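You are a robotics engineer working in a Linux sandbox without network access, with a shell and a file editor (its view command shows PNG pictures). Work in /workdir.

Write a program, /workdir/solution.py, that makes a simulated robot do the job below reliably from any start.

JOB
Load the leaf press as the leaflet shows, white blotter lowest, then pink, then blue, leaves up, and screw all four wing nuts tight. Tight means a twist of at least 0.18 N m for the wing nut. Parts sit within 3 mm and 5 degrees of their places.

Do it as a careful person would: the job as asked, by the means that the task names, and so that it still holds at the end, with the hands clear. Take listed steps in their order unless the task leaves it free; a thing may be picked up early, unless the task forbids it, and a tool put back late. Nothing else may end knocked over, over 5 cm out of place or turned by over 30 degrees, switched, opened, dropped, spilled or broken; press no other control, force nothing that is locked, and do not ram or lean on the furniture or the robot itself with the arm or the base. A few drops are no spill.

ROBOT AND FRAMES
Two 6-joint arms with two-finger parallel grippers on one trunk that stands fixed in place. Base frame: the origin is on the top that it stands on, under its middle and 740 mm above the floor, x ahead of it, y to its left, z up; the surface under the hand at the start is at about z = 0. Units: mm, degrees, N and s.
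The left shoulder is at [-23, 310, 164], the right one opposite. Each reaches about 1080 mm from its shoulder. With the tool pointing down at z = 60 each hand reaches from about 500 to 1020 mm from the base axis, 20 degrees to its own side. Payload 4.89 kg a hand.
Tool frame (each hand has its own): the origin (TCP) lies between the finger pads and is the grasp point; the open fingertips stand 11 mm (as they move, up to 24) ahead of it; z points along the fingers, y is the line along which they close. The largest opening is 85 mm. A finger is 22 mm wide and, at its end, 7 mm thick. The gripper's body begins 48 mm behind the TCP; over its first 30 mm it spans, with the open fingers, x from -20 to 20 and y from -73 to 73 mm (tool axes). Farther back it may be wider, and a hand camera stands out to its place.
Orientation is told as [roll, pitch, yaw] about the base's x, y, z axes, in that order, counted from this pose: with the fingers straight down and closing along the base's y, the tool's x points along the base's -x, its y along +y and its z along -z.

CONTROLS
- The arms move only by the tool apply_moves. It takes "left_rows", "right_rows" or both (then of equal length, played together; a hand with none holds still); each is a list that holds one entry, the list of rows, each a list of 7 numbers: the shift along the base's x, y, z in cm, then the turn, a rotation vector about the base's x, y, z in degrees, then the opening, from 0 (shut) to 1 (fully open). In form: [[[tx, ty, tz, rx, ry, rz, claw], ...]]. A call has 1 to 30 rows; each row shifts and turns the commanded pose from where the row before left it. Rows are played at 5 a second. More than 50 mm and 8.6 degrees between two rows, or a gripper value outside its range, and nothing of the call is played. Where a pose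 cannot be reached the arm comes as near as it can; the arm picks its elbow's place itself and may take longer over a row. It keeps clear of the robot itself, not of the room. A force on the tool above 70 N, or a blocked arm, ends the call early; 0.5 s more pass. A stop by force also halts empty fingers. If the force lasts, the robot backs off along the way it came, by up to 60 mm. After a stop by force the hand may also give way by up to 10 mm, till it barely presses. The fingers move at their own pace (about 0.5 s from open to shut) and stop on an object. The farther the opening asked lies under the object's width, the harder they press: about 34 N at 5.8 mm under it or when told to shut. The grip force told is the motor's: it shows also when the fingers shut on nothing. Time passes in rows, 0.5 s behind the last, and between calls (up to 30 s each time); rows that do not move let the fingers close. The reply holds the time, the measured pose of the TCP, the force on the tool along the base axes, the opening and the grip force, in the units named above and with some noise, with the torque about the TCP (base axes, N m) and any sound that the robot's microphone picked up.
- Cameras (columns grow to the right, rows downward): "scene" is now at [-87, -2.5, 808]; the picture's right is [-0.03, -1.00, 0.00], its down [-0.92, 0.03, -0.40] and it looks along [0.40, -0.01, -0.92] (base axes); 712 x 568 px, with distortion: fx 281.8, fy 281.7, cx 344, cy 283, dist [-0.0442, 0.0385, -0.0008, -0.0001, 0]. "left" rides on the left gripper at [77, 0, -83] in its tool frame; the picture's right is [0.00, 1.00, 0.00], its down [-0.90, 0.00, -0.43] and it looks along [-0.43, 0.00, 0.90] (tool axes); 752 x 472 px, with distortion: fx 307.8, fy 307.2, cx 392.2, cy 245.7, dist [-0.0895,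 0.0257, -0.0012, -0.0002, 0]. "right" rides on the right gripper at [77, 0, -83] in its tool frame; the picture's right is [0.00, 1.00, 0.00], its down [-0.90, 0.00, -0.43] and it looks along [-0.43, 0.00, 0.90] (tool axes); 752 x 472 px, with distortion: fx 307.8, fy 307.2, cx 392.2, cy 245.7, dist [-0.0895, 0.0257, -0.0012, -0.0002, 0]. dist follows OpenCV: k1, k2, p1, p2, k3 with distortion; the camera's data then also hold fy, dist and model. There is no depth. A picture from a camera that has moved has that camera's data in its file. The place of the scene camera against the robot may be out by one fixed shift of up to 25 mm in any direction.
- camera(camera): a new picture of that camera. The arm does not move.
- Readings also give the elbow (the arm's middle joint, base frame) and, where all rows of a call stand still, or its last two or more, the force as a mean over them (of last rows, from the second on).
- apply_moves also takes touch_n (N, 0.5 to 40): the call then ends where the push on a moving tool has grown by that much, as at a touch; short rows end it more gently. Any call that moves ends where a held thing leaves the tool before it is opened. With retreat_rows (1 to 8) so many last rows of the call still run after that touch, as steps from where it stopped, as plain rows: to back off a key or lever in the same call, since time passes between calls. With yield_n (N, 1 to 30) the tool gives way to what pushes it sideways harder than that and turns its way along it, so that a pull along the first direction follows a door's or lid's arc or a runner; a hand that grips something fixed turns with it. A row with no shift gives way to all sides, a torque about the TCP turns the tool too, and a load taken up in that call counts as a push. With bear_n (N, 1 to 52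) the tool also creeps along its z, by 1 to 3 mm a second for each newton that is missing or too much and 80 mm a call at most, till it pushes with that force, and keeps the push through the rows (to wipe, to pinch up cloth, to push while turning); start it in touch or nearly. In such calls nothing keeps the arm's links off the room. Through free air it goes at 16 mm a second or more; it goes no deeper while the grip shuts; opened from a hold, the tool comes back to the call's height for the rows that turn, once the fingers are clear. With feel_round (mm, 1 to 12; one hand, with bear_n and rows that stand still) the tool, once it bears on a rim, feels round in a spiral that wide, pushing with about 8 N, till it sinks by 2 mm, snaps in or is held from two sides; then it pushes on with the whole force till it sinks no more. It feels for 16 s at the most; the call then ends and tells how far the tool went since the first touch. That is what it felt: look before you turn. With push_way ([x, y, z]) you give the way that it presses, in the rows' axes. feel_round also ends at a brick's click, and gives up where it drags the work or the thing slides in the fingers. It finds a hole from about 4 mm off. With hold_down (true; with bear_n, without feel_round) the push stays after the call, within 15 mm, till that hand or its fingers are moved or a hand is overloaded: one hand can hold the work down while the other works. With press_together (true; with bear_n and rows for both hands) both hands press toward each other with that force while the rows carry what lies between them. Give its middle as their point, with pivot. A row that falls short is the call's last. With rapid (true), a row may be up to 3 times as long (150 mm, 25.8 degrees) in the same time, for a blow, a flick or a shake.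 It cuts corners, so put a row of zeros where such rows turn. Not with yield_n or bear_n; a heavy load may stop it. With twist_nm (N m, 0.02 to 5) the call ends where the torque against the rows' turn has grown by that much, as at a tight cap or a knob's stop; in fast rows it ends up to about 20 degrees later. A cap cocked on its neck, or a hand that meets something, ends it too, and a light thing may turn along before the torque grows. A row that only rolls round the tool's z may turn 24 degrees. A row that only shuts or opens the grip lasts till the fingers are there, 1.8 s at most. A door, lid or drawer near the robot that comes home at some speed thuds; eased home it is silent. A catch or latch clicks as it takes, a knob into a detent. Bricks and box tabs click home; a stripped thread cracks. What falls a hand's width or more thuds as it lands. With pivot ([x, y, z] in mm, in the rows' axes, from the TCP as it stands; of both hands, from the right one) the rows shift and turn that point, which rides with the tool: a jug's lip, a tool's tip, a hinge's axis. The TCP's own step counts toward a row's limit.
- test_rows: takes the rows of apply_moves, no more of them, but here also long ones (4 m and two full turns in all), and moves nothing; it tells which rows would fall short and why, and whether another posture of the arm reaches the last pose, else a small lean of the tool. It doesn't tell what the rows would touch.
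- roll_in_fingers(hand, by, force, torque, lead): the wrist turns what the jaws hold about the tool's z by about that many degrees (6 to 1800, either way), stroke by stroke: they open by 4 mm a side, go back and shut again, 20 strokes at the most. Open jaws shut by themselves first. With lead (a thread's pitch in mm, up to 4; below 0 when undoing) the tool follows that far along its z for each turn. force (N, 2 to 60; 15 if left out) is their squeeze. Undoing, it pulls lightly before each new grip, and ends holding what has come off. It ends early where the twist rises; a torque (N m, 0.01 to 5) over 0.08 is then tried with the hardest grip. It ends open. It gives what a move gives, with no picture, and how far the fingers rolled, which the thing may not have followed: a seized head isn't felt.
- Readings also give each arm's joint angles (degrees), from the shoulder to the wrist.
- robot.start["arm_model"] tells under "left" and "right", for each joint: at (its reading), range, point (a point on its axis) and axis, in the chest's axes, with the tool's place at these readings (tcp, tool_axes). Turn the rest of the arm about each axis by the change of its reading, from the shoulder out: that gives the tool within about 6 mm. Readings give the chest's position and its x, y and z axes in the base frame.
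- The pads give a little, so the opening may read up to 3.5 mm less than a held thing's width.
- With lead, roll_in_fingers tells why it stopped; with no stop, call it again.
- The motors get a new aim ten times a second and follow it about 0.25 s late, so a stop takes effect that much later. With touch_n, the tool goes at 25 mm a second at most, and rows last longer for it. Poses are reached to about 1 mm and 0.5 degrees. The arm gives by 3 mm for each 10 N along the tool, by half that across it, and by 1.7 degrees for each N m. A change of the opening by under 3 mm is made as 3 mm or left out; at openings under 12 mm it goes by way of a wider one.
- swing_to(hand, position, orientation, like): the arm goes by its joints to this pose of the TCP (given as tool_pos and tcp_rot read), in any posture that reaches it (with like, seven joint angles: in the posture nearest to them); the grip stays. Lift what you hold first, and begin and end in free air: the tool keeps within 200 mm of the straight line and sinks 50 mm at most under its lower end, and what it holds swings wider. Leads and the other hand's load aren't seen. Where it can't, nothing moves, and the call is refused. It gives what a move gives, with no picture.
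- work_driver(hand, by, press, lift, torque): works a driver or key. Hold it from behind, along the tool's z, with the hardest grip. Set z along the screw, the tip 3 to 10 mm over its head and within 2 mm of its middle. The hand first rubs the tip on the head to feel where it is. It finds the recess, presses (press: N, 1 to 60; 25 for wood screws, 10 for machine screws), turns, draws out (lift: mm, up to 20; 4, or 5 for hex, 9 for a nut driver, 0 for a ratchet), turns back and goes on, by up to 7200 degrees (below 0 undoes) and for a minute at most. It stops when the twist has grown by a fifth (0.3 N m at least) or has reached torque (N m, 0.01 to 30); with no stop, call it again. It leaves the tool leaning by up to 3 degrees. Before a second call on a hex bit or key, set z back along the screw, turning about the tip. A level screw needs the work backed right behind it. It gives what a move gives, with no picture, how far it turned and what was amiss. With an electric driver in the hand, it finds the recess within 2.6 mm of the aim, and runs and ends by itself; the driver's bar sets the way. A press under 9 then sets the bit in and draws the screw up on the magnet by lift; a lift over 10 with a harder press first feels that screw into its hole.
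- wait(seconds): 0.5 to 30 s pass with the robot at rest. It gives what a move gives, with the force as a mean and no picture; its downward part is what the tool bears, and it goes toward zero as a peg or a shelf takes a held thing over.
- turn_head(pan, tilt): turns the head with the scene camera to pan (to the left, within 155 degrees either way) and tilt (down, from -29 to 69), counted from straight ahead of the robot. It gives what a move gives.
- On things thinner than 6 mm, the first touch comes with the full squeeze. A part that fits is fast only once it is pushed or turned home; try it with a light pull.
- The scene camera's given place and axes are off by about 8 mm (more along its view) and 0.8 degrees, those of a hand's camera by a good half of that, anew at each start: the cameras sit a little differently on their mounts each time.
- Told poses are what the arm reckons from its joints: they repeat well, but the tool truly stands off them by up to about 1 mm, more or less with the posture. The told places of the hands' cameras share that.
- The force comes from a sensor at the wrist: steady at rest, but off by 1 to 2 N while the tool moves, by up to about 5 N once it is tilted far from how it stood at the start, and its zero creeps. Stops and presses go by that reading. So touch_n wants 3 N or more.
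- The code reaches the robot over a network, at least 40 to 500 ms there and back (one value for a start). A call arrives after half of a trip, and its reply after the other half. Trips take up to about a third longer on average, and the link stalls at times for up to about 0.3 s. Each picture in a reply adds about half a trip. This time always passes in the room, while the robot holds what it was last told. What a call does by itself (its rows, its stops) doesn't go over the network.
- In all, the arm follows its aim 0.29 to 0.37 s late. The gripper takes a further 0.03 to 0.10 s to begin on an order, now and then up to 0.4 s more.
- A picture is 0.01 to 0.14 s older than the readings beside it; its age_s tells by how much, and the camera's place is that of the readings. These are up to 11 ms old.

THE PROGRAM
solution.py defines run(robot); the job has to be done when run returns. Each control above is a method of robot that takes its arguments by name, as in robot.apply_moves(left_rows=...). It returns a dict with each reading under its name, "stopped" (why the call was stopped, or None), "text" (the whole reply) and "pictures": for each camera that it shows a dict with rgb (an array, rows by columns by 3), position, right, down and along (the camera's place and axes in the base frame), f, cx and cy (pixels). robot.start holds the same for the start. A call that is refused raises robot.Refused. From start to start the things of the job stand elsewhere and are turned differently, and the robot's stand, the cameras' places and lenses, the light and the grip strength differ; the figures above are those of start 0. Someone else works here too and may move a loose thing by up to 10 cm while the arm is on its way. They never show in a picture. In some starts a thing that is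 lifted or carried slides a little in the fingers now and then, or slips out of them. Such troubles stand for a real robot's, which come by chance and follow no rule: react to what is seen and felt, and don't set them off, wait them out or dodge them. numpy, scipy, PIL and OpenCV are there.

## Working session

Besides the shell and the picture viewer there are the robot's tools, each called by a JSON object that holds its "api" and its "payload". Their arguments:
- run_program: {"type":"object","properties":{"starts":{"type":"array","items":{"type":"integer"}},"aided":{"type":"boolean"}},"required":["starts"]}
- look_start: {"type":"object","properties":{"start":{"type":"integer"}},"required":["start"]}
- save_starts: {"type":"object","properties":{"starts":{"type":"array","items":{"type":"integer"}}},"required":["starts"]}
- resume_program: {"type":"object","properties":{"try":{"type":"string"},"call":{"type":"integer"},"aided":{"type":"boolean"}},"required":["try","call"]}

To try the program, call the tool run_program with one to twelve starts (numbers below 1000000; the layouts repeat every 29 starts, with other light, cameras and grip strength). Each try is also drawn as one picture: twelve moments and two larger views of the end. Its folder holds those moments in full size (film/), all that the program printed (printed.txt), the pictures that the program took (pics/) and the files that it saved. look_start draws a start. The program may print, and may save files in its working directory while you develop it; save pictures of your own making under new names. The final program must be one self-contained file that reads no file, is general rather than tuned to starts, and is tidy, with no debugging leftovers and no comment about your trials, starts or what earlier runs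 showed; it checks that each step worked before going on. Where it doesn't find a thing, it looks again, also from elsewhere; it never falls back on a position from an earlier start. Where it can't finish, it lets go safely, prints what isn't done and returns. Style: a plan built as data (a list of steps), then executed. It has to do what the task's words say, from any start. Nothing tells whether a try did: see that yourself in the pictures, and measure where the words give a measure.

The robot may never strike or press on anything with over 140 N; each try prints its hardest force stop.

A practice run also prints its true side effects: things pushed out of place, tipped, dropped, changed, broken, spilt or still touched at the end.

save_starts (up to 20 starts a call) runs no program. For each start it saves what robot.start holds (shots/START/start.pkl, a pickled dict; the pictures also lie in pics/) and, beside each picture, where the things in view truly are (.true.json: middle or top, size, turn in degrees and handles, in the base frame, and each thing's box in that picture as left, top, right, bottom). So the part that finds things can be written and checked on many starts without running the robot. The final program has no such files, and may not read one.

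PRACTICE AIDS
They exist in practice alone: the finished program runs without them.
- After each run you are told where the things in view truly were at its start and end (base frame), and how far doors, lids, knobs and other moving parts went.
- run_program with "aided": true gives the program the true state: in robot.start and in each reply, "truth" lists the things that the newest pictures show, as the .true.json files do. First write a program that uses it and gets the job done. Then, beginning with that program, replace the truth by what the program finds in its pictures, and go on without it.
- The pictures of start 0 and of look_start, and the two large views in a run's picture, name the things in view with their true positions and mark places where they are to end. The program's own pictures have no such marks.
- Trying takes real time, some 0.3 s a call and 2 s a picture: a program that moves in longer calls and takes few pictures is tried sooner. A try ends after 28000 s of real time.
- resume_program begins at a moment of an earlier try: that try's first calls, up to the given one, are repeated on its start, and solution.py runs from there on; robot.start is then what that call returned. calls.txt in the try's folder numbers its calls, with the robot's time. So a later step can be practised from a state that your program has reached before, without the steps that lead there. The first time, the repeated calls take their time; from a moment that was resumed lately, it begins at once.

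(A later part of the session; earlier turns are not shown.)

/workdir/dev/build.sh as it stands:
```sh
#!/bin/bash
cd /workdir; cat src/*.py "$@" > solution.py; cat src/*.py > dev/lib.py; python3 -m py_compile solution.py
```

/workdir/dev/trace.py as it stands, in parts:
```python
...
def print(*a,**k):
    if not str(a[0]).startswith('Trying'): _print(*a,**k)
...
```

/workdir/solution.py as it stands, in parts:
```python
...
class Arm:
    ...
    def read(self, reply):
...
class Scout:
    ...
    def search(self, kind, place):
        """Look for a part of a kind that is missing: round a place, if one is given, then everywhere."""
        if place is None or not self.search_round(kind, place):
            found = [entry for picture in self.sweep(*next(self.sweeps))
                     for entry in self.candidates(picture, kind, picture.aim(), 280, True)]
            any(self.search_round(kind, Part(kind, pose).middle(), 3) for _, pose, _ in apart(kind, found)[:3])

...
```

```bash
cd /workdir && cat src/70_skills.py
```

```text
# ------------------------------------------------------------------------------------ skills

ATTEMPTS = 24           # at one step of the plan
TOUCH, DRAG_PUSH, FIRM = 3.5, 6.0, 12.0     # N
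GIVE = 0.35             # mm by which the arm gives way to each N that it bears down with
SEARCH = [(0, 0), (0, 0), *circle(1.0, 0, 6)[[0, 3, 1, 4, 2, 5], :2], *circle(1.9, 0, 6)[[0, 3, 1, 4, 2, 5], 1::-1]]
NUT_SEAT = 58.0         # the height of the washers' tops
CHAMFER = 1.2           # how far a part sinks past a rim on which it then catches


@dataclass(frozen=True)
class Turning:
    """How a nut is turned.  The push keeps the light press from spinning on the table."""
    push: float             # N
    twist: float            # N m; the stroke ends at this
    pace: float             # degrees in a row
    angle: float            # of a stroke


RUNNING, TIGHTENING = Turning(10.0, 0.14, 15.0, 180.0), Turning(28.0, 0.42, 3.0, 84.0)


class Worker:
    """Carries out the steps of the plan."""

    def __init__(self, robot, wanted):
        self.rig, self.bench = Rig(robot), Bench()
        self.planner, self.scout = Planner(self.rig, self.bench), Scout(self.rig, self.bench)
        self.wanted = wanted        # how many parts there are of each kind
        self.overview = []          # pictures of the whole table
        self.shaken = False         # something has happened that may have shifted the press
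        self.fumbles = 0            # tries at a grasp since the last one that worked

    def lower(self, arm, height, step, touch):
        """Lower the tool to a height in short rows, unless it meets something; tells how much is left."""
        goal = shift(z=height - arm.pose[2, 3]) @ arm.pose
        stopped = self.rig.play(arm, straight(arm.pose, goal, step), rest=1, touch_n=touch)
        if stopped: log('touch', (arm.pose[:3, 3] - goal[:3, 3]).round(2), arm.force)
        if not stopped and gap(arm.pose, goal)[0] > 2.5:
            why_short(self.rig, arm, goal)
            raise OutOfReach(f"the {arm.name} hand fell short")
        return arm.pose[2, 3] - height

    def rise(self, arm, height, step=5.0):
        self.rig.follow(arm, straight(arm.pose, shift(z=height) @ arm.pose, step), rest=0)

    def grip(self, arm, opening):
        return self.rig.play(arm, [], opening, rest=1)

    @contextmanager
    def trying(self, arm, pose):
        """If what is done meanwhile fails, the planner is to keep the hand from that pose."""
        try:
            yield
        except Trouble:
            if not arm.has_lost():
                self.planner.refused.append((arm, pose))
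            raise

    # -- getting to know the table

    def find_press(self):
        self.overview = self.scout.sweep(*next(self.scout.sweeps))
        self.scout.find_press(self.overview)

    def calibrate_cameras(self):
        """Find where each hand's camera truly sits, from views of the press base and from its height as felt."""
        bench, scout = self.bench, self.scout
        for arm in sorted(self.rig.arms, key=lambda arm: arm.parking is not None):
            if not arm.calibrated:
                sightings = scout.sight_press(arm)
                scout.calibrate(arm, sightings, BASE_TOP, 1.0)
                height = self.feel_press(arm)
                scout.calibrate(arm, sightings, *((BASE_TOP, 0.5) if height is None else (height, 0.02)))
                arm.calibrated = True
                log('eye', arm.name, *[v.round(2) for v in between(np.eye(4), arm.eye)], desc(BASE, bench.press.pose))

    def find_parts(self):
        for picture in self.overview:
            self.bench.chart(picture)
        self.scout.take_stock(self.overview, self.wanted)
        sideways = [part.middle()[1] for part in self.bench.loose]
        self.bench.limits = (-60, min(sideways) - 170), (LEAFLET_FOOT, max(sideways) + 170)
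        log('found', {kind.name: self.bench.count(kind) - n for kind, n in self.wanted.items() if self.bench.count(kind) != n})

    def feel_press(self, arm):
        """The height of the press base's top as the fingertips feel it, or None if the hand has no room there."""
        opening, boxes = 12.0, self.bench.boxes()
        poses = [self.bench.press.pose @ shift(x, y, BASE_TOP + 3 + tip_reach(opening)) @ pointing(yaw)
                 for x, y in ((0, 0), (0, 34), (0, -34), (84, 26), (84, -26), (-84, 26), (-84, -26)) for yaw in (0, 180)]
        costs = [self.planner.room_cost(arm, [shift(z=2) @ pose], opening, boxes, SAFE_GUARD) for pose in poses]
        if min(costs) == np.inf:
            return None
        pose = poses[np.argmin(np.ceil(np.divide(costs, 10)))]
        with self.trying(arm, pose):
            self.rig.travel(arm, shift(z=12) @ pose, opening)
        if self.lower(arm, pose[2, 3], 5, 4) > 1.5 or self.lower(arm, pose[2, 3] - 8, 0.6, 4) < 1.5:
            raise Trouble("the press base is not at the height that the pictures show")
        height = arm.pose[2, 3] - tip_reach(arm.opening)
        log('felt', height, arm.force, arm.opening)
        self.rise(arm, 10)
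        return height

    # -- taking a part

    def choose(self, step, parts):
        """The first of these parts that a hand can take, and its next move; or None."""
        for _ in range(1 + bool(self.planner.refused)):
            for part in parts:
                while move := self.planner.next_move(part, step.seats()):
                    log('move', desc(part.kind, part.pose), move.hold.arm.name, move.hold.lean, move.hold.grounded, move.stops, part.kind.grips.index(move.hold.grip))
                    if self.gets_to(move.hold.arm, [part.pose @ move.hold.tool], move.hold.opening):
                        return part, move
                    log('vetoed')
            self.planner.refused.clear()
        return None

    def drag_free(self, step, parts):
        """Shove or drag one of the parts into the open with the shut fingers; tells whether that could be tried."""
        rig, planner = self.rig, self.planner
        for part, pressing in itertools.product(parts, (False, True)):
            if not part.strayed and part.stands() or not pressing and part.kind not in (NUT, STOP):
                continue
            while stroke := planner.freeing(part, step.seats(), planner.drags if pressing else planner.shoves):
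                arm, pose, way = stroke
                log('DRAG' if pressing else 'SHOVE', desc(part.kind, part.pose), arm.name, way, 180 - tilt_of(pose))
                if self.gets_to(arm, [pose, shift(*way) @ pose], 0):
                    self.bench.lose(part)
                    self.shaken, self.fumbles = True, 0
                    with self.trying(arm, pose):
                        rig.cross(arm, shift(z=20) @ pose, 0, 1)
                        self.lower(arm, pose[2, 3] - 8 * pressing, 2, TOUCH)
                    rig.play(arm, [arm.pose] * 3 + straight(arm.pose, shift(*way) @ arm.pose, 5),
                             touch_n=3 * DRAG_PUSH, **({"bear_n": DRAG_PUSH} if pressing else {}))
                    self.rise(arm, 20)
                    return True
        return False

    def next_to_take(self, step):
        """A part for the step and its next move, or None if one had to be dragged free.  Strays go first."""
        parts = self.bench.at_hand(step.kind)
        if self.fumbles > 2 and step.kind in (NUT, STOP) and self.drag_free(step, parts[:1]):
            return None
        for group in ([part for part in parts if part.strayed], [part for part in parts if not part.strayed]):
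            choice = self.choose(step, group) if group else None
            if choice or self.drag_free(step, group):
                return choice
        for part in parts:
            self.bench.lose(part)
        raise Trouble(f"no {step.kind.name} was found that a hand can take")

    def gets_to(self, arm, poses, opening):
        """Make room for a hand, and ask the robot whether it can get to each of these poses."""
        with suppress(OutOfReach), self.trying(arm, poses[0]):
            self.rig.make_room(arm, poses, opening)
            for pose in poses:
                self.rig.way(arm, pose, opening)
            return True
        return False

    def measured(self, part, hold, pictures):
        """Measure the part in the pictures; gives the hold for where it really lies, if there is one."""
        result = self.scout.refit(part, pictures)
        log('seen', len(pictures), desc(part.kind, result.pose), 'q %.2f s %.2f c %.2f' % (result.quality, result.shown, result.colour))
        if result.trust(0.5) < 0.55:
            self.bench.lose(part)
            raise Trouble(f"the {part.kind.name} is not where it was")
        part.pose = result.pose
        return self.planner.shaped(part, hold, self.bench.boxes(part), lenience=1.0)

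    def approach(self, part, move, seats):
        """Bring the open hand over a part, looking at it on the way and from there; gives the move as it then is."""
        hold, arm, scout = move.hold, move.hold.arm, self.scout
        opening, pose = hold.opening, part.pose @ hold.tool
        picture = (scout.aside(arm, pose, part, opening, ((60, 60), (0, 70)))
                   or next(scout.views(arm, part.middle(), 200), None))
        if picture is None:
            raise OutOfReach(f"the {arm.name} camera has no view of the {part.kind.name}")
        if better := self.measured(part, hold, [picture]):
            pose = part.pose @ better.tool
        tips = apply(pose, fingertips(opening))[:, 2].min()
        self.rig.travel(arm, shift(z=max(part.outline()[:, 2].max() + 12, 30) - tips) @ pose, opening)
        hold = self.measured(part, hold, [picture, scout.snap(arm)])
        return hold and self.planner.next_move(part, seats, move.stops, [hold])

    def pinch(self, arm, opening):
        """Close the fingers to an opening, and farther if they do not press firmly there."""
        for asked in np.maximum(opening - np.array([0, 3, 6, 9]), 0):
            slipped = self.grip(arm, asked)
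            if arm.squeeze > FIRM and not slipped or asked == 0:
                break
            log('weak', arm.opening, arm.squeeze)

    def pick(self, part, hold):
        arm, width, pose = hold.arm, hold.width, part.pose @ hold.tool
        self.rig.settle(arm, shift(z=arm.pose[2, 3] - pose[2, 3]) @ pose)
        if self.lower(arm, pose[2, 3] + 2 * hold.grounded, 4, 5) > 2:
            raise Trouble(f"the fingers met something beside the {part.kind.name}")
        if hold.grounded:
            self.rig.play(arm, straight(arm.pose, shift(z=pose[2, 3] - 1.7 - arm.pose[2, 3]) @ arm.pose, 1), touch_n=20)
        self.shaken |= hold.grip.rough
        self.pinch(arm, width - part.kind.pinch)
        log('gripped', arm.opening, arm.squeeze, arm.force, (arm.pose[:3, 3] - pose[:3, 3]).round(2), hold.grounded)
        if arm.squeeze < FIRM / 2 or not 1.2 < arm.opening < (hold.opening - 4 if hold.grip.rough else width + 1.5):
            self.grip(arm, hold.opening)
            self.bench.lose(part)
            raise Trouble(f"the fingers did not close on the {part.kind.name}")
        self.fumbles, grip = 0, hold.grip
        if part.kind is NUT and grip.axis[2]:       # one finger may have got between the wings
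            grip = replace(grip, point=(0, 0, arm.opening / 2))
        arm.held = Part(part.kind, centred(inverse(arm.pose) @ part.pose, grip), min(arm.opening, width), arm.pose)
        self.bench.loose.remove(part)
        self.rise(arm, 16, 4)

    # -- putting it down

    def let_go(self, arm):
        part, arm.held = arm.held, None
        self.grip(arm, part.width + RELEASE_OPENING)
        closing = arm.pose[:3, 1]
        away = unit(Z - closing[2] * closing) * (12 + 50 * abs(closing[2]))     # a finger may be under the part
        self.rig.follow(arm, straight(arm.pose, shift(*away) @ arm.pose, 4), rest=0)

    def release_pose(self, arm, target):
        """Where the hand can let go of what it holds, as that sits in it now, to leave it at a target."""
        part, boxes = arm.held, self.bench.boxes()
        pose = target @ inverse(part.pose)
        drop = self.planner.release(part.width, pose, boxes)
        if drop > 10 or self.planner.room_cost(arm, [shift(z=drop + 2) @ pose], part.width + 2, boxes) == np.inf:
            raise OutOfReach(f"the {part.kind.name} cannot be put there as it sits in the hand")
        return shift(z=drop or -1.5) @ pose

    def set_down(self, arm, target):
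        rig, part = self.rig, arm.held
        rig.travel(arm, shift(z=16) @ self.release_pose(arm, target))
        self.scout.measure_held(arm, self.scout.snap(arm))
        pose = self.release_pose(arm, target)
        rig.settle(arm, shift(z=16) @ pose)
        height = pose[2, 3]
        if self.lower(arm, height, 1.2, 4) > 4:
            self.lower(arm, height, 0.8, 6)
        self.bench.loose.append(Part(part.kind, part.kind.settled(target), strayed=True))
        self.let_go(arm)

    def line_up(self, arm, seat, offset):
        """Bring the held part over its seat, a little above its first rim; gives the tool's pose at the seat."""
        rig, bench, scout, part = self.rig, self.bench, self.scout, arm.held

        def goal():
            return shift(*offset) @ bench.press.pose @ seat @ inverse(part.pose)

        def look():
            side = 108 if part.kind.size[1] > 40 else 60
            return scout.aside(arm, goal(), bench.press, arm.asked, ((0, side), (40, side), (-30, side)))
        picture = look()
        if picture is not None and not scout.measure_press([picture], part):
            scout.find_press_again()
            picture = look()
        if picture is None:
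            raise OutOfReach(f"the {arm.name} camera has no view of the press")
        scout.measure_held(arm, picture)
        self.release_pose(arm, bench.press.pose @ seat)
        over = shift(z=part.kind.rims[0] + 9 - seat[2, 3])
        rig.travel(arm, over @ goal())
        second = scout.snap(arm)
        scout.measure_held(arm, second, refine=part.kind is NUT)
        scout.measure_press([picture, second], part)
        self.release_pose(arm, bench.press.pose @ seat)
        rig.settle(arm, over @ goal())
        if part.kind.size[0] < 20:
            rig.trim(arm, goal(), part.pose[:3, 3])
        log('lined', *between(over @ goal() @ part.pose, arm.pose @ part.pose))
        return goal()

    def sink(self, arm, seat, pose):
        """Lower the held part past its rims, slowly there, and to its seat; tells whether it got there."""
        part, level = arm.held, pose[2, 3] - seat[2, 3]
        drop = self.planner.release(part.width, pose, self.bench.boxes())
        touches = [TOUCH] + [max(TOUCH, arm.squeeze / 5)] * 2 * part.kind.snug
        for rim in [rim for rim in part.kind.rims if rim > seat[2, 3] + drop + 3]:
            if (self.lower(arm, level + rim + 4, 3, TOUCH) > 1.6
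                    or all(self.lower(arm, level + rim - 3.5, 0.6, touch) > 1.6 for touch in touches)):
                break
            if part.kind is not STOP and self.scout.measure_held(arm, self.scout.snap(arm), refine=False):
                return False
        else:
            self.lower(arm, pose[2, 3] + (drop or -3), 1.2, touches[-1])
        left = arm.pose[2, 3] - pose[2, 3] - drop
        log('sunk', '%.1f drop %.1f' % (left, drop))
        higher = level + part.kind.rims[0] - arm.pose[2, 3]
        if not part.kind.large and left > part.kind.slack and abs(higher) < 7:
            ray = part.pose[:3, 3] - CAMERA_PLACE if part.sighted else Z    # the touch tells where on this line it is
            part.pose = shift(*ray * (higher - np.clip(higher, -0.3, CHAMFER)) / (arm.pose[2, :3] @ ray)) @ part.pose
        return left <= part.kind.slack

    def insert(self, arm, seat):
        kind = arm.held.kind
        for offset in SEARCH:
            pose = self.line_up(arm, seat, offset)
            if self.sink(arm, seat, pose):
                self.let_go(arm)
                self.rise(arm, 40, 20)
                return
            self.rise(arm, pose[2, 3] + kind.rims[0] + 6 - seat[2, 3] - arm.pose[2, 3])
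        raise Trouble(f"the {kind.name} does not go in")

    def inspect(self, arm, kind, seat):
        """Look whether a part that was let go sits in its seat; if it does not seem to, look where else it is."""
        bench, part = self.bench, Part(kind, self.bench.press.pose @ seat)
        result = fit([self.scout.snap(arm)], kind.look(seat), part.pose, (2, 2, 3, 2, 2, 2))
        log('placed', desc(kind, inverse(bench.press.pose) @ result.pose), 'q %.2f s %.2f c %.2f' % (result.quality, result.shown, result.colour))
        if result.trust() < 0.55 or not sits(kind, result.pose, part.pose):
            if self.scout.search_round(kind, part.middle()):
                return
        bench.built.append(Part(kind, seat))

    def adopt(self, step):
        """Count a loose part that has come to lie in the step's seat as built in."""
        bench = self.bench
        for part, seat in itertools.product(bench.of_kind(step.kind), step.seats()):
            if sits(step.kind, part.pose, bench.press.pose @ seat):
                bench.loose.remove(part)
                bench.built.append(Part(step.kind, seat))
                log('adopted')
                return

    def place(self, step):
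        """Bring a part of the step's kind into its seat, by way of the table where one grasp cannot do it."""
        bench, kind = self.bench, step.kind
        for _ in range(8):
            if not step.is_built(bench) and (kind in bench.missed or not bench.of_kind(kind)):
                self.scout.search(kind, bench.missed.pop(kind, None))
            if self.shaken:
                self.shaken = False
                self.scout.find_press_again()
            if not step.is_built(bench):
                self.adopt(step)
            if step.is_built(bench):
                return
            if not (choice := self.next_to_take(step)):
                continue
            part, move = choice
            arm = move.hold.arm
            self.fumbles += 1
            with self.trying(arm, part.pose @ move.hold.tool):
                move = self.approach(part, move, step.seats())
                if not move:
                    log('reconsider')
                    continue
                self.pick(part, move.hold)
            with self.trying(arm, (np.eye(4) if move.stops else bench.press.pose) @ move.target @ move.hold.carrying):
                (self.set_down if move.stops else self.insert)(arm, move.target)
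            if not move.stops:
                self.inspect(arm, kind, move.target)
        raise Trouble(f"the {kind.name} does not stay in its seat")

    # -- the nuts

    def look_at_nut(self, arm, nut):
        """Measure the press and a nut on it; a nut that is gone from its stud is struck off."""
        bench, scout = self.bench, self.scout
        picture = scout.snap(arm)
        if not scout.measure_press([picture]):
            scout.find_press_again()
        elif scout.measure_nut(nut, picture, 0.5):
            return
        views = scout.views(arm, apply(bench.press.pose, nut.middle()), 170, 3)
        if not any(scout.measure_nut(nut, view, 0.1) for view in views):
            bench.built.remove(nut)
            bench.lose(nut.moved(bench.press.pose))
            raise Trouble("the wing nut is not on its stud")

    def go_to_nut(self, nut, angle, higher=0.0):
        """Bring an open hand round the wings of a nut; gives the hand, its pose and the angle that it can turn."""
        arm, pose, angle = self.planner.stroke(nut, angle)
        if max(np.divide(gap(arm.pose, pose), (22, 20))) > 1 or abs(arm.asked - CLEAR_OF_WINGS) > 1:
            with self.trying(arm, pose):
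                self.rig.travel(arm, shift(z=higher) @ pose, CLEAR_OF_WINGS)
        return arm, pose, angle

    def stroke(self, nut, turning, look):
        """Pinch a nut's wings and turn it, bearing down; tells how far it went before it resisted, or None."""
        rig = self.rig
        if look:
            self.look_at_nut(self.go_to_nut(nut, turning.angle, 16)[0], nut)
        arm, pose, angle = self.go_to_nut(nut, turning.angle)
        rig.settle(arm, pose)
        self.grip(arm, 0)
        if abs(arm.opening - WING_THICKNESS) > 1.8:
            self.grip(arm, CLEAR_OF_WINGS)
            raise Trouble("the fingers did not find the wings of the nut")
        for push in np.arange(turning.push, 0, -10)[::-1]:      # in stages, as it would overshoot
            rig.play(arm, [], rest=2, bear_n=float(push))
        before = arm.joints[5]
        stopped = rig.play(arm, rolled(arm.pose, angle, turning.pace), rest=1, bear_n=turning.push, twist_nm=turning.twist)
        turned = abs(arm.joints[5] - before)
        log('stroke', '%.0f/%.0f' % (turned, angle), 'tip %.1f' % (arm.pose[2, 3] - tip_reach(arm.opening) - self.bench.press.pose[2, 3]), arm.opening, arm.force, arm.torque[2], bool(stopped), self.rig.reply.get('sound') or '')
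        nut.pose = shift(z=-PITCH * turned / 360) @ nut.pose @ turn(-Z * turned)
        if arm.force[2] > 2:
            rig.play(arm, [shift(z=GIVE * arm.force[2]) @ arm.pose])
        self.grip(arm, CLEAR_OF_WINGS)
        if stopped and "torque" in stopped:
            return turned
        if turned > 170:
            rig.follow(arm, rolled(arm.pose, -turned))
        return None

    def run_down(self, step):
        """Put a nut on its stud and turn it until it meets the washer."""
        self.place(step)
        nut = self.bench.built_at(NUT, step.place)
        resisted = None
        for count in range(30):
            resisted = self.stroke(nut, RUNNING, look=count % 4 == 0 or resisted is not None)
            if resisted is not None and nut.pose[2, 3] < NUT_SEAT + 1.5:
                return
        raise Trouble("the wing nut does not run down")

    def tighten(self, step):
        """Turn a nut that has been run down until a fresh stroke hardly moves it."""
        nut = self.bench.built_at(NUT, step.place)
        if nut is None:
            self.run_down(step)
            nut = self.bench.built_at(NUT, step.place)
        for _ in range(8):
            resisted = self.stroke(nut, TIGHTENING, look=True)
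            if resisted is not None and resisted < 30:
                return
        raise Trouble("the wing nut does not come tight")

    # -- when something has gone wrong

    def put_aside(self, arm):
        """Set what the hand holds down again, on the bare table or where it came from, leaning as it was taken."""
        bench, part = self.bench, arm.held.moved(arm.held.origin)
        points, middle = part.outline(), part.middle()
        back = shift(z=(bench.floor(points, bench.boxes()) - points[:, 2]).max()) @ part.pose
        level = inverse(flat(*middle[:2], points[:, 2].min(), yaw_of(part.pose))) @ part.pose
        targets = [pose @ level for spot in bench.clear_spots(part.kind, middle)
                   for pose in sorted(spot, key=lambda pose: gap(pose @ level, part.pose)[1])]
        for target in [back, *targets] if part.kind.large else [*targets, back]:
            with suppress(OutOfReach):
                return self.set_down(arm, target)
        with suppress(OutOfReach):
            self.rig.travel(arm, shift(z=20) @ arm.held.origin)
        with suppress(OutOfReach):
            self.lower(arm, arm.pose[2, 3] - arm.held.moved(arm.pose).outline()[:, 2].min(), 1.2, TOUCH)
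        bench.lose(arm.held.moved(arm.pose))
        self.let_go(arm)

    def recover(self):
        """Get the hands empty and clear of the table."""
        self.shaken = bool(self.bench.built)
        for arm in self.rig.arms:
            if arm.has_lost():
                self.bench.lose(arm.held.moved(arm.pose))
                arm.held = None
            self.rig.disengage(arm)
        for arm in self.rig.arms:
            if arm.held:
                self.put_aside(arm)

    def withdraw(self):
        for arm in self.rig.arms:
            self.rig.park(arm, arm.parking or PARK_PANS[0])

    def persist(self, action):
        """Do something, and after a mishap try it again; tells whether it was done."""
        for attempt in range(ATTEMPTS):
            try:
                if attempt:
                    self.recover()
                action(self)
                return True
            except (Trouble, self.rig.robot.Refused) as trouble:
                print(f"Trying again: {trouble}")
                log('TROUBLE', trouble)
        return False


def sits(kind, pose, seat):
    """Whether a part that is seen in a pose is in its seat."""
    off = inverse(seat) @ pose
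    return (np.hypot(*(off @ kind.middle)[:2, 3]) < 3 and abs(off[2, 3]) < 4 and tilt_of(off) < (4 if kind.large else 9)
            and (kind.round or abs(yaw_of(off)) < (16 if kind is NUT else 4)))
```

```bash
cd /workdir && cat src/80_plan.py dev/trace.py dev/r1.py dev/lg.sh dev/res.sh
```

```text
# -------------------------------------------------------------------------------------- plan

@dataclass(frozen=True)
class Step:
    """One thing to do: a skill and, for a part, its kind and its seat in the press's frame."""
    skill: callable
    kind: Kind = None
    place: tuple = (0.0, 0.0)
    height: float = 0.0
    yaw: float = 0.0

    def __str__(self):
        verb = self.skill.__name__.replace("_", " ")
        return verb if self.kind is None else f"{verb}: {self.kind.name} at {self.place}, {self.height} mm up"

    def __call__(self, worker):
        self.skill(worker, *([self] if self.kind else []))

    def seats(self):
        turns = range(0, 360, 30) if self.kind.round or self.kind is NUT else (0, 180)
        return [flat(*self.place, self.height, self.yaw + more) for more in turns]

    def is_built(self, bench):
        return any(part.kind is self.kind and np.allclose(part.pose[:2, 3], self.place)
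                   and part.pose[2, 3] > self.height - (99 if self.kind is NUT else 1) for part in bench.built)


PLAN = [
    Step(Worker.find_press),
    Step(Worker.calibrate_cameras),
    Step(Worker.find_parts),
    *(Step(Worker.place, STOP, hole, 3) for hole in STOP_HOLES),
    Step(Worker.place, WHITE_BLOTTER, height=14),
    Step(Worker.place, CARD, height=17),
    Step(Worker.place, PINK_BLOTTER, height=21),
    Step(Worker.place, CARD, height=24),
    Step(Worker.place, BLUE_BLOTTER, height=28),
    Step(Worker.place, CARD, height=31),
    Step(Worker.place, PLATE, height=35),
    *(Step(Worker.place, BATTEN, (x, 0.0), 44, yaw=90) for x in (50.0, -50.0)),
    *(Step(Worker.place, WASHER, stud, 56) for stud in STUDS),
    *(Step(Worker.run_down, NUT, stud, 63) for stud in STUDS),
    *(Step(Worker.tighten, NUT, stud, 63) for stud in STUDS * 2),     # the second round proves the first
]


def run(robot):
    wanted = Counter(step.kind for step in PLAN if step.kind and step.skill is not Worker.tighten)
    worker = Worker(robot, wanted)
    left = list(itertools.dropwhile(worker.persist, PLAN))
    worker.persist(Worker.recover)
    worker.persist(Worker.withdraw)
    print("Not done:", *left, sep="\n  ") if left else print("The press is loaded and its wing nuts are tight.")

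# ---- development only
import re, pickle, time, os, sys, traceback
np.set_printoptions(suppress=True, precision=1, linewidth=200)
def desc(kind,P): return f'{(P@kind.middle)[:3,3].round(1)} yaw {yaw_of(P):.1f} tilt {tilt_of(P):.1f}'
class Tap:
    calls=0; clock=0; pics=0; shots=[]; real=Counter(); t0=time.time()
    def __init__(s,r): s.r=r; s.start=r.start; s.Refused=r.Refused
    def __getattr__(s,n):
        f=getattr(s.r,n)
        def g(**k):
            t=time.time(); out=f(**k); Tap.real[n]+=time.time()-t; Tap.calls+=1; Tap.clock=out.get('clock',Tap.clock)
            if n=='apply_moves':
                with open('moves.pkl','ab') as h: pickle.dump((Tap.calls,k,[a.pose for a in Tap.rig.arms],{x:out[x] for x in out if x not in('pictures','text','truth')}),h)
            if n=='camera':
                Tap.pics+=1; a=[a for a in Tap.rig.arms if a.name==k['camera']][0]
                Tap.shots.append((a.pose,a.opening,{k:v for k,v in out['pictures'][a.name].items() if k!='rgb'})); pickle.dump(Tap.shots,open('pics.pkl','wb'))
            return out
        return g
_print=print
def print(*a,**k):
    if not str(a[0]).startswith('Trying'): _print(*a,**k)
def log(*a):
    if __name__=='lib': return print(*a)
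    with open('log.txt','a') as f: print(re.sub(' +',' ',' '.join(map(str,(f'{Tap.calls} p{Tap.pics}',)+a))).replace('[ ','[').replace(' ]',']'),file=f)
def crashed(w):
    t=traceback.extract_tb(sys.exc_info()[2]); m=repr(sys.exc_info()[1])[:200]+' @ '+' '.join(f'{f.name}:{f.lineno}' for f in t[2:]); log('CRASH',m); print(m); save(w,'end')
def save(w,name):
    r=w.rig.robot; w.rig.robot=None; rep=w.rig.reply; w.rig.reply=None
    names={id(v):k for k,v in globals().items() if isinstance(v,Kind)}
    st=dict(arms=[{k:(v if k!='held' or v is None else (names[id(v.kind)],v.pose,v.width,v.origin)) for k,v in a.__dict__.items()} for a in w.rig.arms],
        bench={k:v for k,v in w.bench.__dict__.items() if k in('stands','sums','boards','limits')},
        parts={k:[(names[id(p.kind)],p.pose,0,None,p.strayed) for p in v] for k,v in dict(loose=w.bench.loose,built=w.bench.built,press=[w.bench.press] if w.bench.press else []).items()},calls=Tap.calls,pics=Tap.pics)
    st['bench']['sums']=np.float32(st['bench']['sums'])
    pickle.dump(st,open(name+'.pkl','wb')); w.rig.robot=r; w.rig.reply=rep
    log(f'{Tap.clock:.0f}s saved',name)
def restore(robot,path):
    st=pickle.load(open(path,'rb')); G=globals(); start=robot.start
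    robot.start=pickle.load(open('/workdir/shots/0/start.pkl','rb')); w=Worker(robot,Counter(step.kind for step in PLAN if step.kind and step.skill is not Worker.tighten)); robot.start=start
    for a,d in zip(w.rig.arms,st['arms']):
        a.__dict__.update(d)
        if a.held: a.held=Part(G[a.held[0]],*a.held[1:])
    w.bench.__dict__.update(st['bench']); P={k:[Part(G[n],*p) for n,*p in v] for k,v in st['parts'].items()}
    w.bench.loose,w.bench.built,w.bench.press=P['loose'],P['built'],(P['press']+[None])[0]
    Tap.calls=st['calls']; Tap.rig=w.rig
    if start and 'left_tool_pos' in start: w.rig.note(dict(start,stopped=None))
    return w
def why_short(rig,arm,goal):
    o=rig.other(arm); q=arm.solve(goal)
    t=rig.robot.test_rows(**{arm.name+'_rows':[rows_of(arm.pose,[goal],arm.asked)]})['text']
    log('SHORT',arm.name,goal[:3,3],*between(arm.pose,goal),'q',arm.joints,'other',o.joints,'own',None if q is None else arm.clearance(np.array([q,arm.joints]),arm.opening,o.capsules(o.joints))[0],' '.join(t.split())[:330])
    with open('/workdir/dev/shorts.txt','a') as f: _print(repr((arm.name,arm.joints.tolist(),o.joints.tolist(),None if q is None else q.tolist(),arm.opening,' '.join(t.split())[:330])),file=f)
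WANTED=Counter(step.kind for step in PLAN if step.kind and step.skill is not Worker.tighten)
ATTEMPTS=16
def steps(w,first=0,last=99):
    try:
        for i,step in list(enumerate(PLAN))[first:last]:
            log('STEP',i,step)
            if not w.persist(step): print('GAVE UP',i,step); break
            w.rig.play(w.rig.arms[0],[]); save(w,f's{i+1}')
        else: print('ALL DONE')
        w.persist(Worker.recover); w.persist(Worker.withdraw); save(w,'end')
    except Exception: crashed(w)
    log('real',{k:round(v) for k,v in Tap.real.items()},round(time.time()-Tap.t0))
def run(robot):
    w=Worker(Tap(robot),WANTED); Tap.rig=w.rig; steps(w)
#!/bin/bash
# lg.sh RUN [max lines] [width]: notable log lines
cd /workdir; for d in runs/$1*; do echo "== $d"; grep -v " seen \| held \[\| press \[\| lined\| placed\|saved\|STEP\| move \|gripped\| felt \| touch\| sunk -\| sunk 0\| sunk 1\.\|found {}\| eye \| refit\| weak\| stroke 1[78]./180\| nut [0-9]\|torque grew\|rows that" $d/log.txt | cut -c1-${3:-170} | head -${2:-60}; grep "saved s" $d/log.txt | tail -1; done
#!/bin/bash
# res.sh RUN STEP0 [STEP1] [file]
cd /workdir; echo "import glob; FROM='$1'; STEP0=$2; STEP1=${3:-99}" > /tmp/from.py; dev/build.sh dev/trace.py dev/r1.py /tmp/from.py ${4:-dev/r2.py}
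grep "saved s$2\$" runs/$1*/log.txt; ls -d runs/$1*
```

```bash
cd /workdir && cat > dev/final.py <<'EOF'
"""Concatenate src and strip the development logging -> given path"""
import ast, glob, sys, re
text = ''.join(open(f).read() for f in sorted(glob.glob('/workdir/src/*.py')))
lines = text.split('\n')
def is_dbg(node):
    if isinstance(node, ast.Expr):
        v = node.value
        if isinstance(v, ast.IfExp): v = v.body
        return isinstance(v, ast.Call) and isinstance(v.func, ast.Name) and v.func.id in ('log', 'why_short')
    if isinstance(node, ast.If) and not node.orelse:
        return all(is_dbg(b) for b in node.body)
    return False
drop = set()
for node in ast.walk(ast.parse(text)):
    if isinstance(node, ast.stmt) and is_dbg(node):
        drop |= set(range(node.lineno - 1, node.end_lineno))
out = '\n'.join(l for i, l in enumerate(lines) if i not in drop)
ast.parse(out)
assert not re.search(r'(?<![.\w])(log|desc|why_short)\(', out)
open(sys.argv[1], 'w').write(out)
for i, l in enumerate(out.split('\n'), 1):
    if len(l) > 120: print('long', i, len(l), l.strip()[:70])
print(len(out.split('\n')), 'lines')
EOF
python3 dev/final.py /tmp/final.py; python3 -m pyflakes /tmp/final.py 2>&1 | head; dev/build.sh dev/trace.py dev/r1.py
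```

```text
long 591 123 WALNUT = Colour((0.17, -0.05), (0.42, -0.36), 0.075, (-2.0, -0.2), Col
long 597 121 STEEL = Colour((-0.04, -0.02), (0.10, 0.10), 0.10, (-0.5, 1.3), Colour
long 725 121 return replace(self, pieces=[np.maximum(piece, (-99, -99, self.sunk)) 
long 1279 124 return min([(points[:, 2] - self.floor(points, below)).min()] + [lowes
long 1312 121 """For some spots of the bare table, the nearest to a point first, the
long 1470 123 return 3 * drop + self.room_cost(hold.arm, [shift(z=drop) @ pose], hol
long 1511 121 """Level shifts along which a part can slide freely, with its pose aft
long 1666 121 and blocked(CAMERA_PLACE, points, finger_boxes(opening)).mean() < (0.5
long 1683 121 taken = [picture for x, y in targets for picture in self.views(arm, np
long 1695 122 found = [entry for picture in pictures for entry in self.candidates(pi
long 1776 122 for picture in itertools.chain(*(self.views(arm, self.bench.press.midd
long 1858 130 moved = (np.linalg.norm(slid.step[:3]) > 2 and merit(slid) > merit(ste
long 1953 121 for x, y in ((0, 0), (0, 34), (0, -34), (84, 26), (84, -26), (-84, 26)
long 2246 123 stopped = rig.play(arm, rolled(arm.pose, angle, turning.pace), rest=1,
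2389 lines
python3.13: No module named pyflakes
```

{"api": "run_program", "payload": {"starts": [56,36]}}

```text
start 56: the program ran to its end; ended at 2715 s after 1522 calls; force stops 0; side effects: none; picture: runs/064_start56/film.png
truly, at the start (base frame, mm): leaf press base middle [221.0, 14.0, 34.0], turned -18.0 degrees; end stop middle [301.0, 257.0, 29.0], turned -87.0 degrees; end stop middle [259.0, 230.0, 29.0], turned -87.0 degrees; ivy blotter middle [419.0, 261.0, 16.0], turned 3.0 degrees; drying card middle [434.0, -361.0, 16.0], turned 2.0 degrees; fern blotter middle [410.0, 437.0, 16.0], turned 3.0 degrees; drying card middle [429.0, -185.0, 16.0], turned 2.0 degrees; willow blotter middle [415.0, 349.0, 16.0], turned 3.0 degrees; drying card middle [431.0, -273.0, 16.0], turned 2.0 degrees; pressing plate middle [270.0, 383.0, 19.0], turned -87.0 degrees; clamp batten middle [294.0, -266.0, 12.0], turned 85.0 degrees; clamp batten middle [68.0, -218.0, 6.0], turned 57.0 degrees; wide washer middle [199.0, 442.0, 15.0], turned -87.0 degrees; wide washer middle [202.0, 392.0, 15.0], turned -87.0 degrees; wide washer middle [205.0, 343.0, 15.0], turned -87.0 degrees; wide washer middle [207.0, 293.0, 15.0], turned -87.0 degrees
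truly, at the end (base frame, mm): leaf press base middle [220.0, 15.0, 34.0], turned -18.0 degrees; end stop middle [301.0, -11.0, 25.0], turned 78.0 degrees; end stop middle [138.0, 42.0, 25.0], turned 105.0 degrees; drying card middle [219.0, 16.0, 33.0], turned 162.0 degrees; drying card middle [219.0, 15.0, 19.0], turned 162.0 degrees; drying card middle [219.0, 15.0, 26.0], turned 162.0 degrees; pressing plate middle [220.0, 15.0, 39.0], turned -18.0 degrees; clamp batten middle [266.0, 0.0, 50.0], turned -108.0 degrees; clamp batten middle [172.0, 30.0, 50.0], turned -108.0 degrees; wide washer middle [257.0, -32.0, 57.0], turned 163.0 degrees; wide washer middle [182.0, 62.0, 56.0], turned -165.0 degrees; wide washer middle [277.0, 31.0, 56.0], turned 107.0 degrees; wide washer middle [162.0, 0.0, 56.0], turned 106.0 degrees; wing nut middle [182.0, 62.0, 66.0], turned -154.0 degrees; wing nut middle [277.0, 31.0, 66.0], turned -133.0 degrees; wing nut middle [76.0, -325.0, 6.0], turned -100.0 degrees
GAVE UP 21 run down: wing nut at (-50.0, 33.0), 63 mm up

start 36: the program ran to its end; ended at 2730 s after 1510 calls; force stops 0; side effects: none; picture: runs/064_start36/film.png
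truly, at the start (base frame, mm): leaf press base middle [342.0, 228.0, 34.0], turned -132.0 degrees; end stop middle [290.0, 463.0, 29.0], turned -88.0 degrees; end stop middle [247.0, 438.0, 29.0], turned -88.0 degrees; ivy blotter middle [408.0, 465.0, 16.0], turned 2.0 degrees; drying card middle [425.0, -158.0, 16.0], turned 0.0 degrees; fern blotter middle [403.0, 641.0, 16.0], turned 2.0 degrees; drying card middle [425.0, 18.0, 16.0], turned 0.0 degrees; willow blotter middle [406.0, 553.0, 16.0], turned 2.0 degrees; drying card middle [425.0, -70.0, 16.0], turned 0.0 degrees; pressing plate middle [262.0, 590.0, 19.0], turned -88.0 degrees; clamp batten middle [241.0, -36.0, 12.0], turned -143.0 degrees; clamp batten middle [201.0, -176.0, 12.0], turned -88.0 degrees; wide washer middle [193.0, 651.0, 15.0], turned -88.0 degrees; wide washer middle [194.0, 601.0, 15.0], turned -88.0 degrees; wide washer middle [195.0, 551.0, 15.0], turned -88.0 degrees; wide washer middle [197.0, 501.0, 15.0], turned -88.0 degrees
truly, at the end (base frame, mm): leaf press base middle [347.0, 238.0, 34.0], turned -134.0 degrees; end stop middle [287.0, 177.0, 25.0], turned -40.0 degrees; end stop middle [407.0, 300.0, 25.0], turned -40.0 degrees; ivy blotter middle [348.0, 238.0, 15.0], turned 46.0 degrees; drying card middle [348.0, 238.0, 33.0], turned 46.0 degrees; fern blotter middle [347.0, 239.0, 22.0], turned 46.0 degrees; drying card middle [348.0, 238.0, 19.0], turned 46.0 degrees; willow blotter middle [348.0, 238.0, 29.0], turned 46.0 degrees; drying card middle [347.0, 237.0, 26.0], turned 46.0 degrees; pressing plate middle [347.0, 239.0, 39.0], turned -135.0 degrees; clamp batten middle [382.0, 273.0, 49.0], turned -44.0 degrees; clamp batten middle [313.0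, 203.0, 49.0], turned 135.0 degrees; wide washer middle [289.0, 225.0, 56.0], turned -161.0 degrees; wide washer middle [406.0, 251.0, 56.0], turned -127.0 degrees; wide washer middle [336.0, 180.0, 56.0], turned -130.0 degrees; wide washer middle [358.0, 297.0, 56.0], turned -123.0 degrees
ALL DONE
```

```bash
cd /workdir; dev/lg.sh 064 90 200 | grep -v "0.7 None\|/84 "
```

```text
== runs/064_start36
257 p56 held MOVED [0.8 -0.2 -0. -0. -0.1 0.1] 0.66 [-0.7 0.8 3.4 -0. -0.2 -0.1] 0.98
349 p78 held MOVED [0.5 -0.2 -0. 0. -3. -0.1] 0.48 [-0.4 0.1 5.2 0. 1.1 -0.] 0.91
431 p95 stopped: stopped in row 30 (left hand): the held thing left the tool; the commanded pose is now the measured one 11.2 0.1
431 p95 TROUBLE the washer slipped out of the left hand
437 p97 candidate washer 0.98 [277.3 343.1 1.] yaw -0.0 tilt 0.0
450 p100 stopped: stopped in row 2 (left hand): the held thing left the tool; the commanded pose is now the measured one 13.2 0.1
454 p100 TROUBLE the fingers did not close on the washer
461 p102 candidate washer 1.0 [277. 344.2 1.] yaw -0.0 tilt 0.1
480 p105 TROUBLE the fingers did not close on the washer
488 p107 candidate washer 1.0 [274.8 345.3 3.8] yaw -0.0 tilt 0.0
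505 p110 TROUBLE the fingers did not close on the washer
512 p112 candidate washer 1.0 [274.3 344.4 0.9] yaw -0.0 tilt 0.0
525 p115 stopped: stopped in row 1 (left hand): the held thing left the tool; the commanded pose is now the measured one 13.2 0.1
529 p115 TROUBLE the fingers did not close on the washer
536 p117 candidate washer 1.0 [274. 344.7 3.8] yaw -0.0 tilt 0.0
554 p120 TROUBLE the fingers did not close on the washer
561 p122 candidate washer 1.0 [273.6 344.8 1.2] yaw -0.0 tilt 0.1
635 p138 held MOVED [-1.7 0.3 -0. 0.4 -0. -0.] 0.48 [-0.3 0.6 -4.1 -2.9 0. -0.] 0.83
682 p148 TROUBLE the wing nut is not where it was
823 p161 stroke 31/180 tip 70.1 3.2 [-0.6 0.2 0.6] -0.1 True 
852 p166 reconsider
886 p171 stopped: stopped in row 6 (left hand): the held thing left the tool; the commanded pose is now the measured one 28.4 0.1
886 p171 TROUBLE the wing nut slipped out of the left hand
1016 p184 stroke 35/180 tip 69.9 3.2 [-0.4 -0.4 0.4] -0.14 True 
1025 p186 reconsider
1041 p188 stopped: stopped in row 25 (left hand): the held thing left the tool; the commanded pose is now the measured one 27.2 0.1
1041 p188 TROUBLE the wing nut slipped out of the left hand
1221 p207 stroke 37/180 tip 69.5 3.2 [-0.9 -0.1 1.1] -0.09 True 
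1368 p220 stroke 40/180 tip 69.5 3.2 [-0.3 0.1 0.7] -0.13 True 
1510 p233 real {'test_rows': 76, 'apply_moves': 1487, 'camera': 204} 2023
1507 p233 2723s saved s30
== runs/064_start56
471 p102 held MOVED [-0.7 -0.6 -0. -1.7 0. 0.] 0.84 [-0.6 -0.5 1.9 0.3 0. 0.] 0.99
479 p104 sunk 8.8 drop 1.2
595 p127 sunk 3.8 drop 0.0
710 p135 stroke 34/180 tip 69.8 3.3 [0.2 0. 1.] -0.1 True 
719 p137 reconsider
866 p150 stroke 29/180 tip 70.1 3.3 [0. 1.2 1.5] -0.12 True 
1015 p163 stroke 48/180 tip 70.1 3.3 [0.1 -0.5 1.3] -0.15 True 
1023 p164 TROUBLE the wing nut is not where it was
1112 p189 vetoed
1118 p189 vetoed
1127 p190 TROUBLE there is no clear way for the right hand
1137 p191 vetoed
1143 p191 vetoed
1147 p191 vetoed
1147 p191 SHOVE [47.1 -311.6 7.] yaw -159.1 tilt 84.9 right [95.7 95.7 0.] 39.99999999999997
1151 p191 SHOVE [47.1 -311.6 7.] yaw -159.1 tilt 84.9 right [95.7 95.7 0.] 39.99999999999997
1155 p191 SHOVE [47.1 -311.6 7.] yaw -159.1 tilt 84.9 right [74.5 74.5 0.] 58.0
1159 p191 SHOVE [47.1 -311.6 7.] yaw -159.1 tilt 84.9 left [121.3 50.2 0.] 24.99999999999997
1167 p191 SHORT left [27.3 -319.5 48.1] [7.1 -17.7 -39.] [0.2 -0.3 0.2] q [84.8 32.6 98.2 155.1 96.9 15.8] other [-99.9 -12.3 107.7 95.5 90. -19.8] own [7.8 36.7] left hand would fall short: row 1 (ro
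1167 p191 TROUBLE the left hand fell short
1188 p195 TROUBLE there is no clear way for the right hand
1200 p197 TROUBLE there is no clear way for the right hand
1210 p198 vetoed
1214 p198 vetoed
1218 p198 vetoed
1222 p198 vetoed
1228 p198 vetoed
1232 p198 vetoed
1232 p198 SHOVE [47. -311.4 7.3] yaw -164.0 tilt 82.8 right [95.6 95.6 0.] 39.99999999999997
1236 p198 SHOVE [47. -311.4 7.3] yaw -164.0 tilt 82.8 right [95.6 95.6 0.] 39.99999999999997
1240 p198 SHOVE [47. -311.4 7.3] yaw -164.0 tilt 82.8 right [74.4 74.4 0.] 58.0
1246 p198 TROUBLE there is no clear way for the right hand
1267 p202 TROUBLE there is no clear way for the left hand
1281 p204 TROUBLE there is no clear way for the right hand
1293 p206 TROUBLE there is no clear way for the right hand
1296 p207 SHOVE [46.9 -311.3 7.] yaw 179.7 tilt 86.4 left [44.1 -18.3 0.] 24.99999999999997
1303 p207 SHOVE [46.9 -311.3 7.] yaw 179.7 tilt 86.4 right [44.1 -18.3 0.] 58.0
1314 p207 SHORT right [71.2 -305.5 44.3] [0.3 0.1 11.5] [0. -0. -0.1] q [48.5 5.2 145.5 94.5 105.9 -10.3] other [-100.1 -12.3 107.7 95.4 89.8 -6.5] own [15.3 14.] right hand would fall short: row 1 (r
1314 p207 TROUBLE the right hand fell short
1331 p210 vetoed
1341 p211 TROUBLE there is no clear way for the left hand
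1351 p212 vetoed
1359 p213 TROUBLE there is no clear way for the right hand
1374 p215 TROUBLE there is no clear way for the left hand
1377 p216 SHOVE [76.4 -324.3 7.] yaw -110.7 tilt 87.5 right [39.9 -16.5 0.] 50.0
1383 p216 SHOVE [76.4 -324.3 7.] yaw -110.7 tilt 87.5 right [42.8 0. 0.] 50.0
1388 p216 SHOVE [76.4 -324.3 7.] yaw -110.7 tilt 87.5 right [42.8 0. 0.] 50.0
1393 p216 SHOVE [76.4 -324.3 7.] yaw -110.7 tilt 87.5 right [39.9 -16.5 0.] 39.99999999999997
1397 p216 DRAG [76.4 -324.3 7.] yaw -110.7 tilt 87.5 left [42.1 101.6 0.] 15.000000000000028
1413 p217 TROUBLE there is no clear way for the right hand
1416 p218 SHOVE [78.6 -322. 5.9] yaw 35.6 tilt 100.4 right [32.8 -32.8 0.] 58.0
1420 p218 SHOVE [78.6 -322. 5.9] yaw 35.6 tilt 100.4 left [39.9 -16.5 0.] 32.0
1427 p218 DRAG [78.6 -322. 5.9] yaw 35.6 tilt 100.4 left [0. 100. 0.] 15.000000000000085
1435 p218 vetoed
1441 p218 vetoed
1447 p218 vetoed
1451 p218 vetoed
1457 p218 vetoed
1461 p218 vetoed
1467 p218 vetoed
1467 p218 SHOVE [78.6 -322. 5.9] yaw 35.6 tilt 100.4 left [42.9 0. 0.] 32.0
1471 p218 SHOVE [78.6 -322. 5.9] yaw 35.6 tilt 100.4 left [39.9 -16.5 0.] 32.0
1475 p218 SHOVE [78.6 -322. 5.9] yaw 35.6 tilt 100.4 left [39.9 -16.5 0.] 39.99999999999997
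1479 p218 SHOVE [78.6 -322. 5.9] yaw 35.6 tilt 100.4 right [39.9 -16.5 0.] 50.0
1485 p218 SHOVE [78.6 -322. 5.9] yaw 35.6 tilt 100.4 right [39.9 -16.5 0.] 39.99999999999997
1489 p218 SHOVE [78.6 -322. 5.9] yaw 35.6 tilt 100.4 right [42.9 0. 0.] 50.0
1493 p218 stopped: stopped in row 30 (right hand): the arm was blocked (arm near the robot's body); the commanded pose is now the measured 0.0 15.4
1493 p218 TROUBLE the right hand was stopped in row 30 (right hand): the arm was blocked (arm near the robot's body); the commanded pose is now the measured one
1510 p221 vetoed
1520 p222 TROUBLE there is no clear way for the right hand
1522 p222 real {'test_rows': 181, 'apply_moves': 1200, 'camera': 185} 2113
1017 p163 1787s saved s21
```

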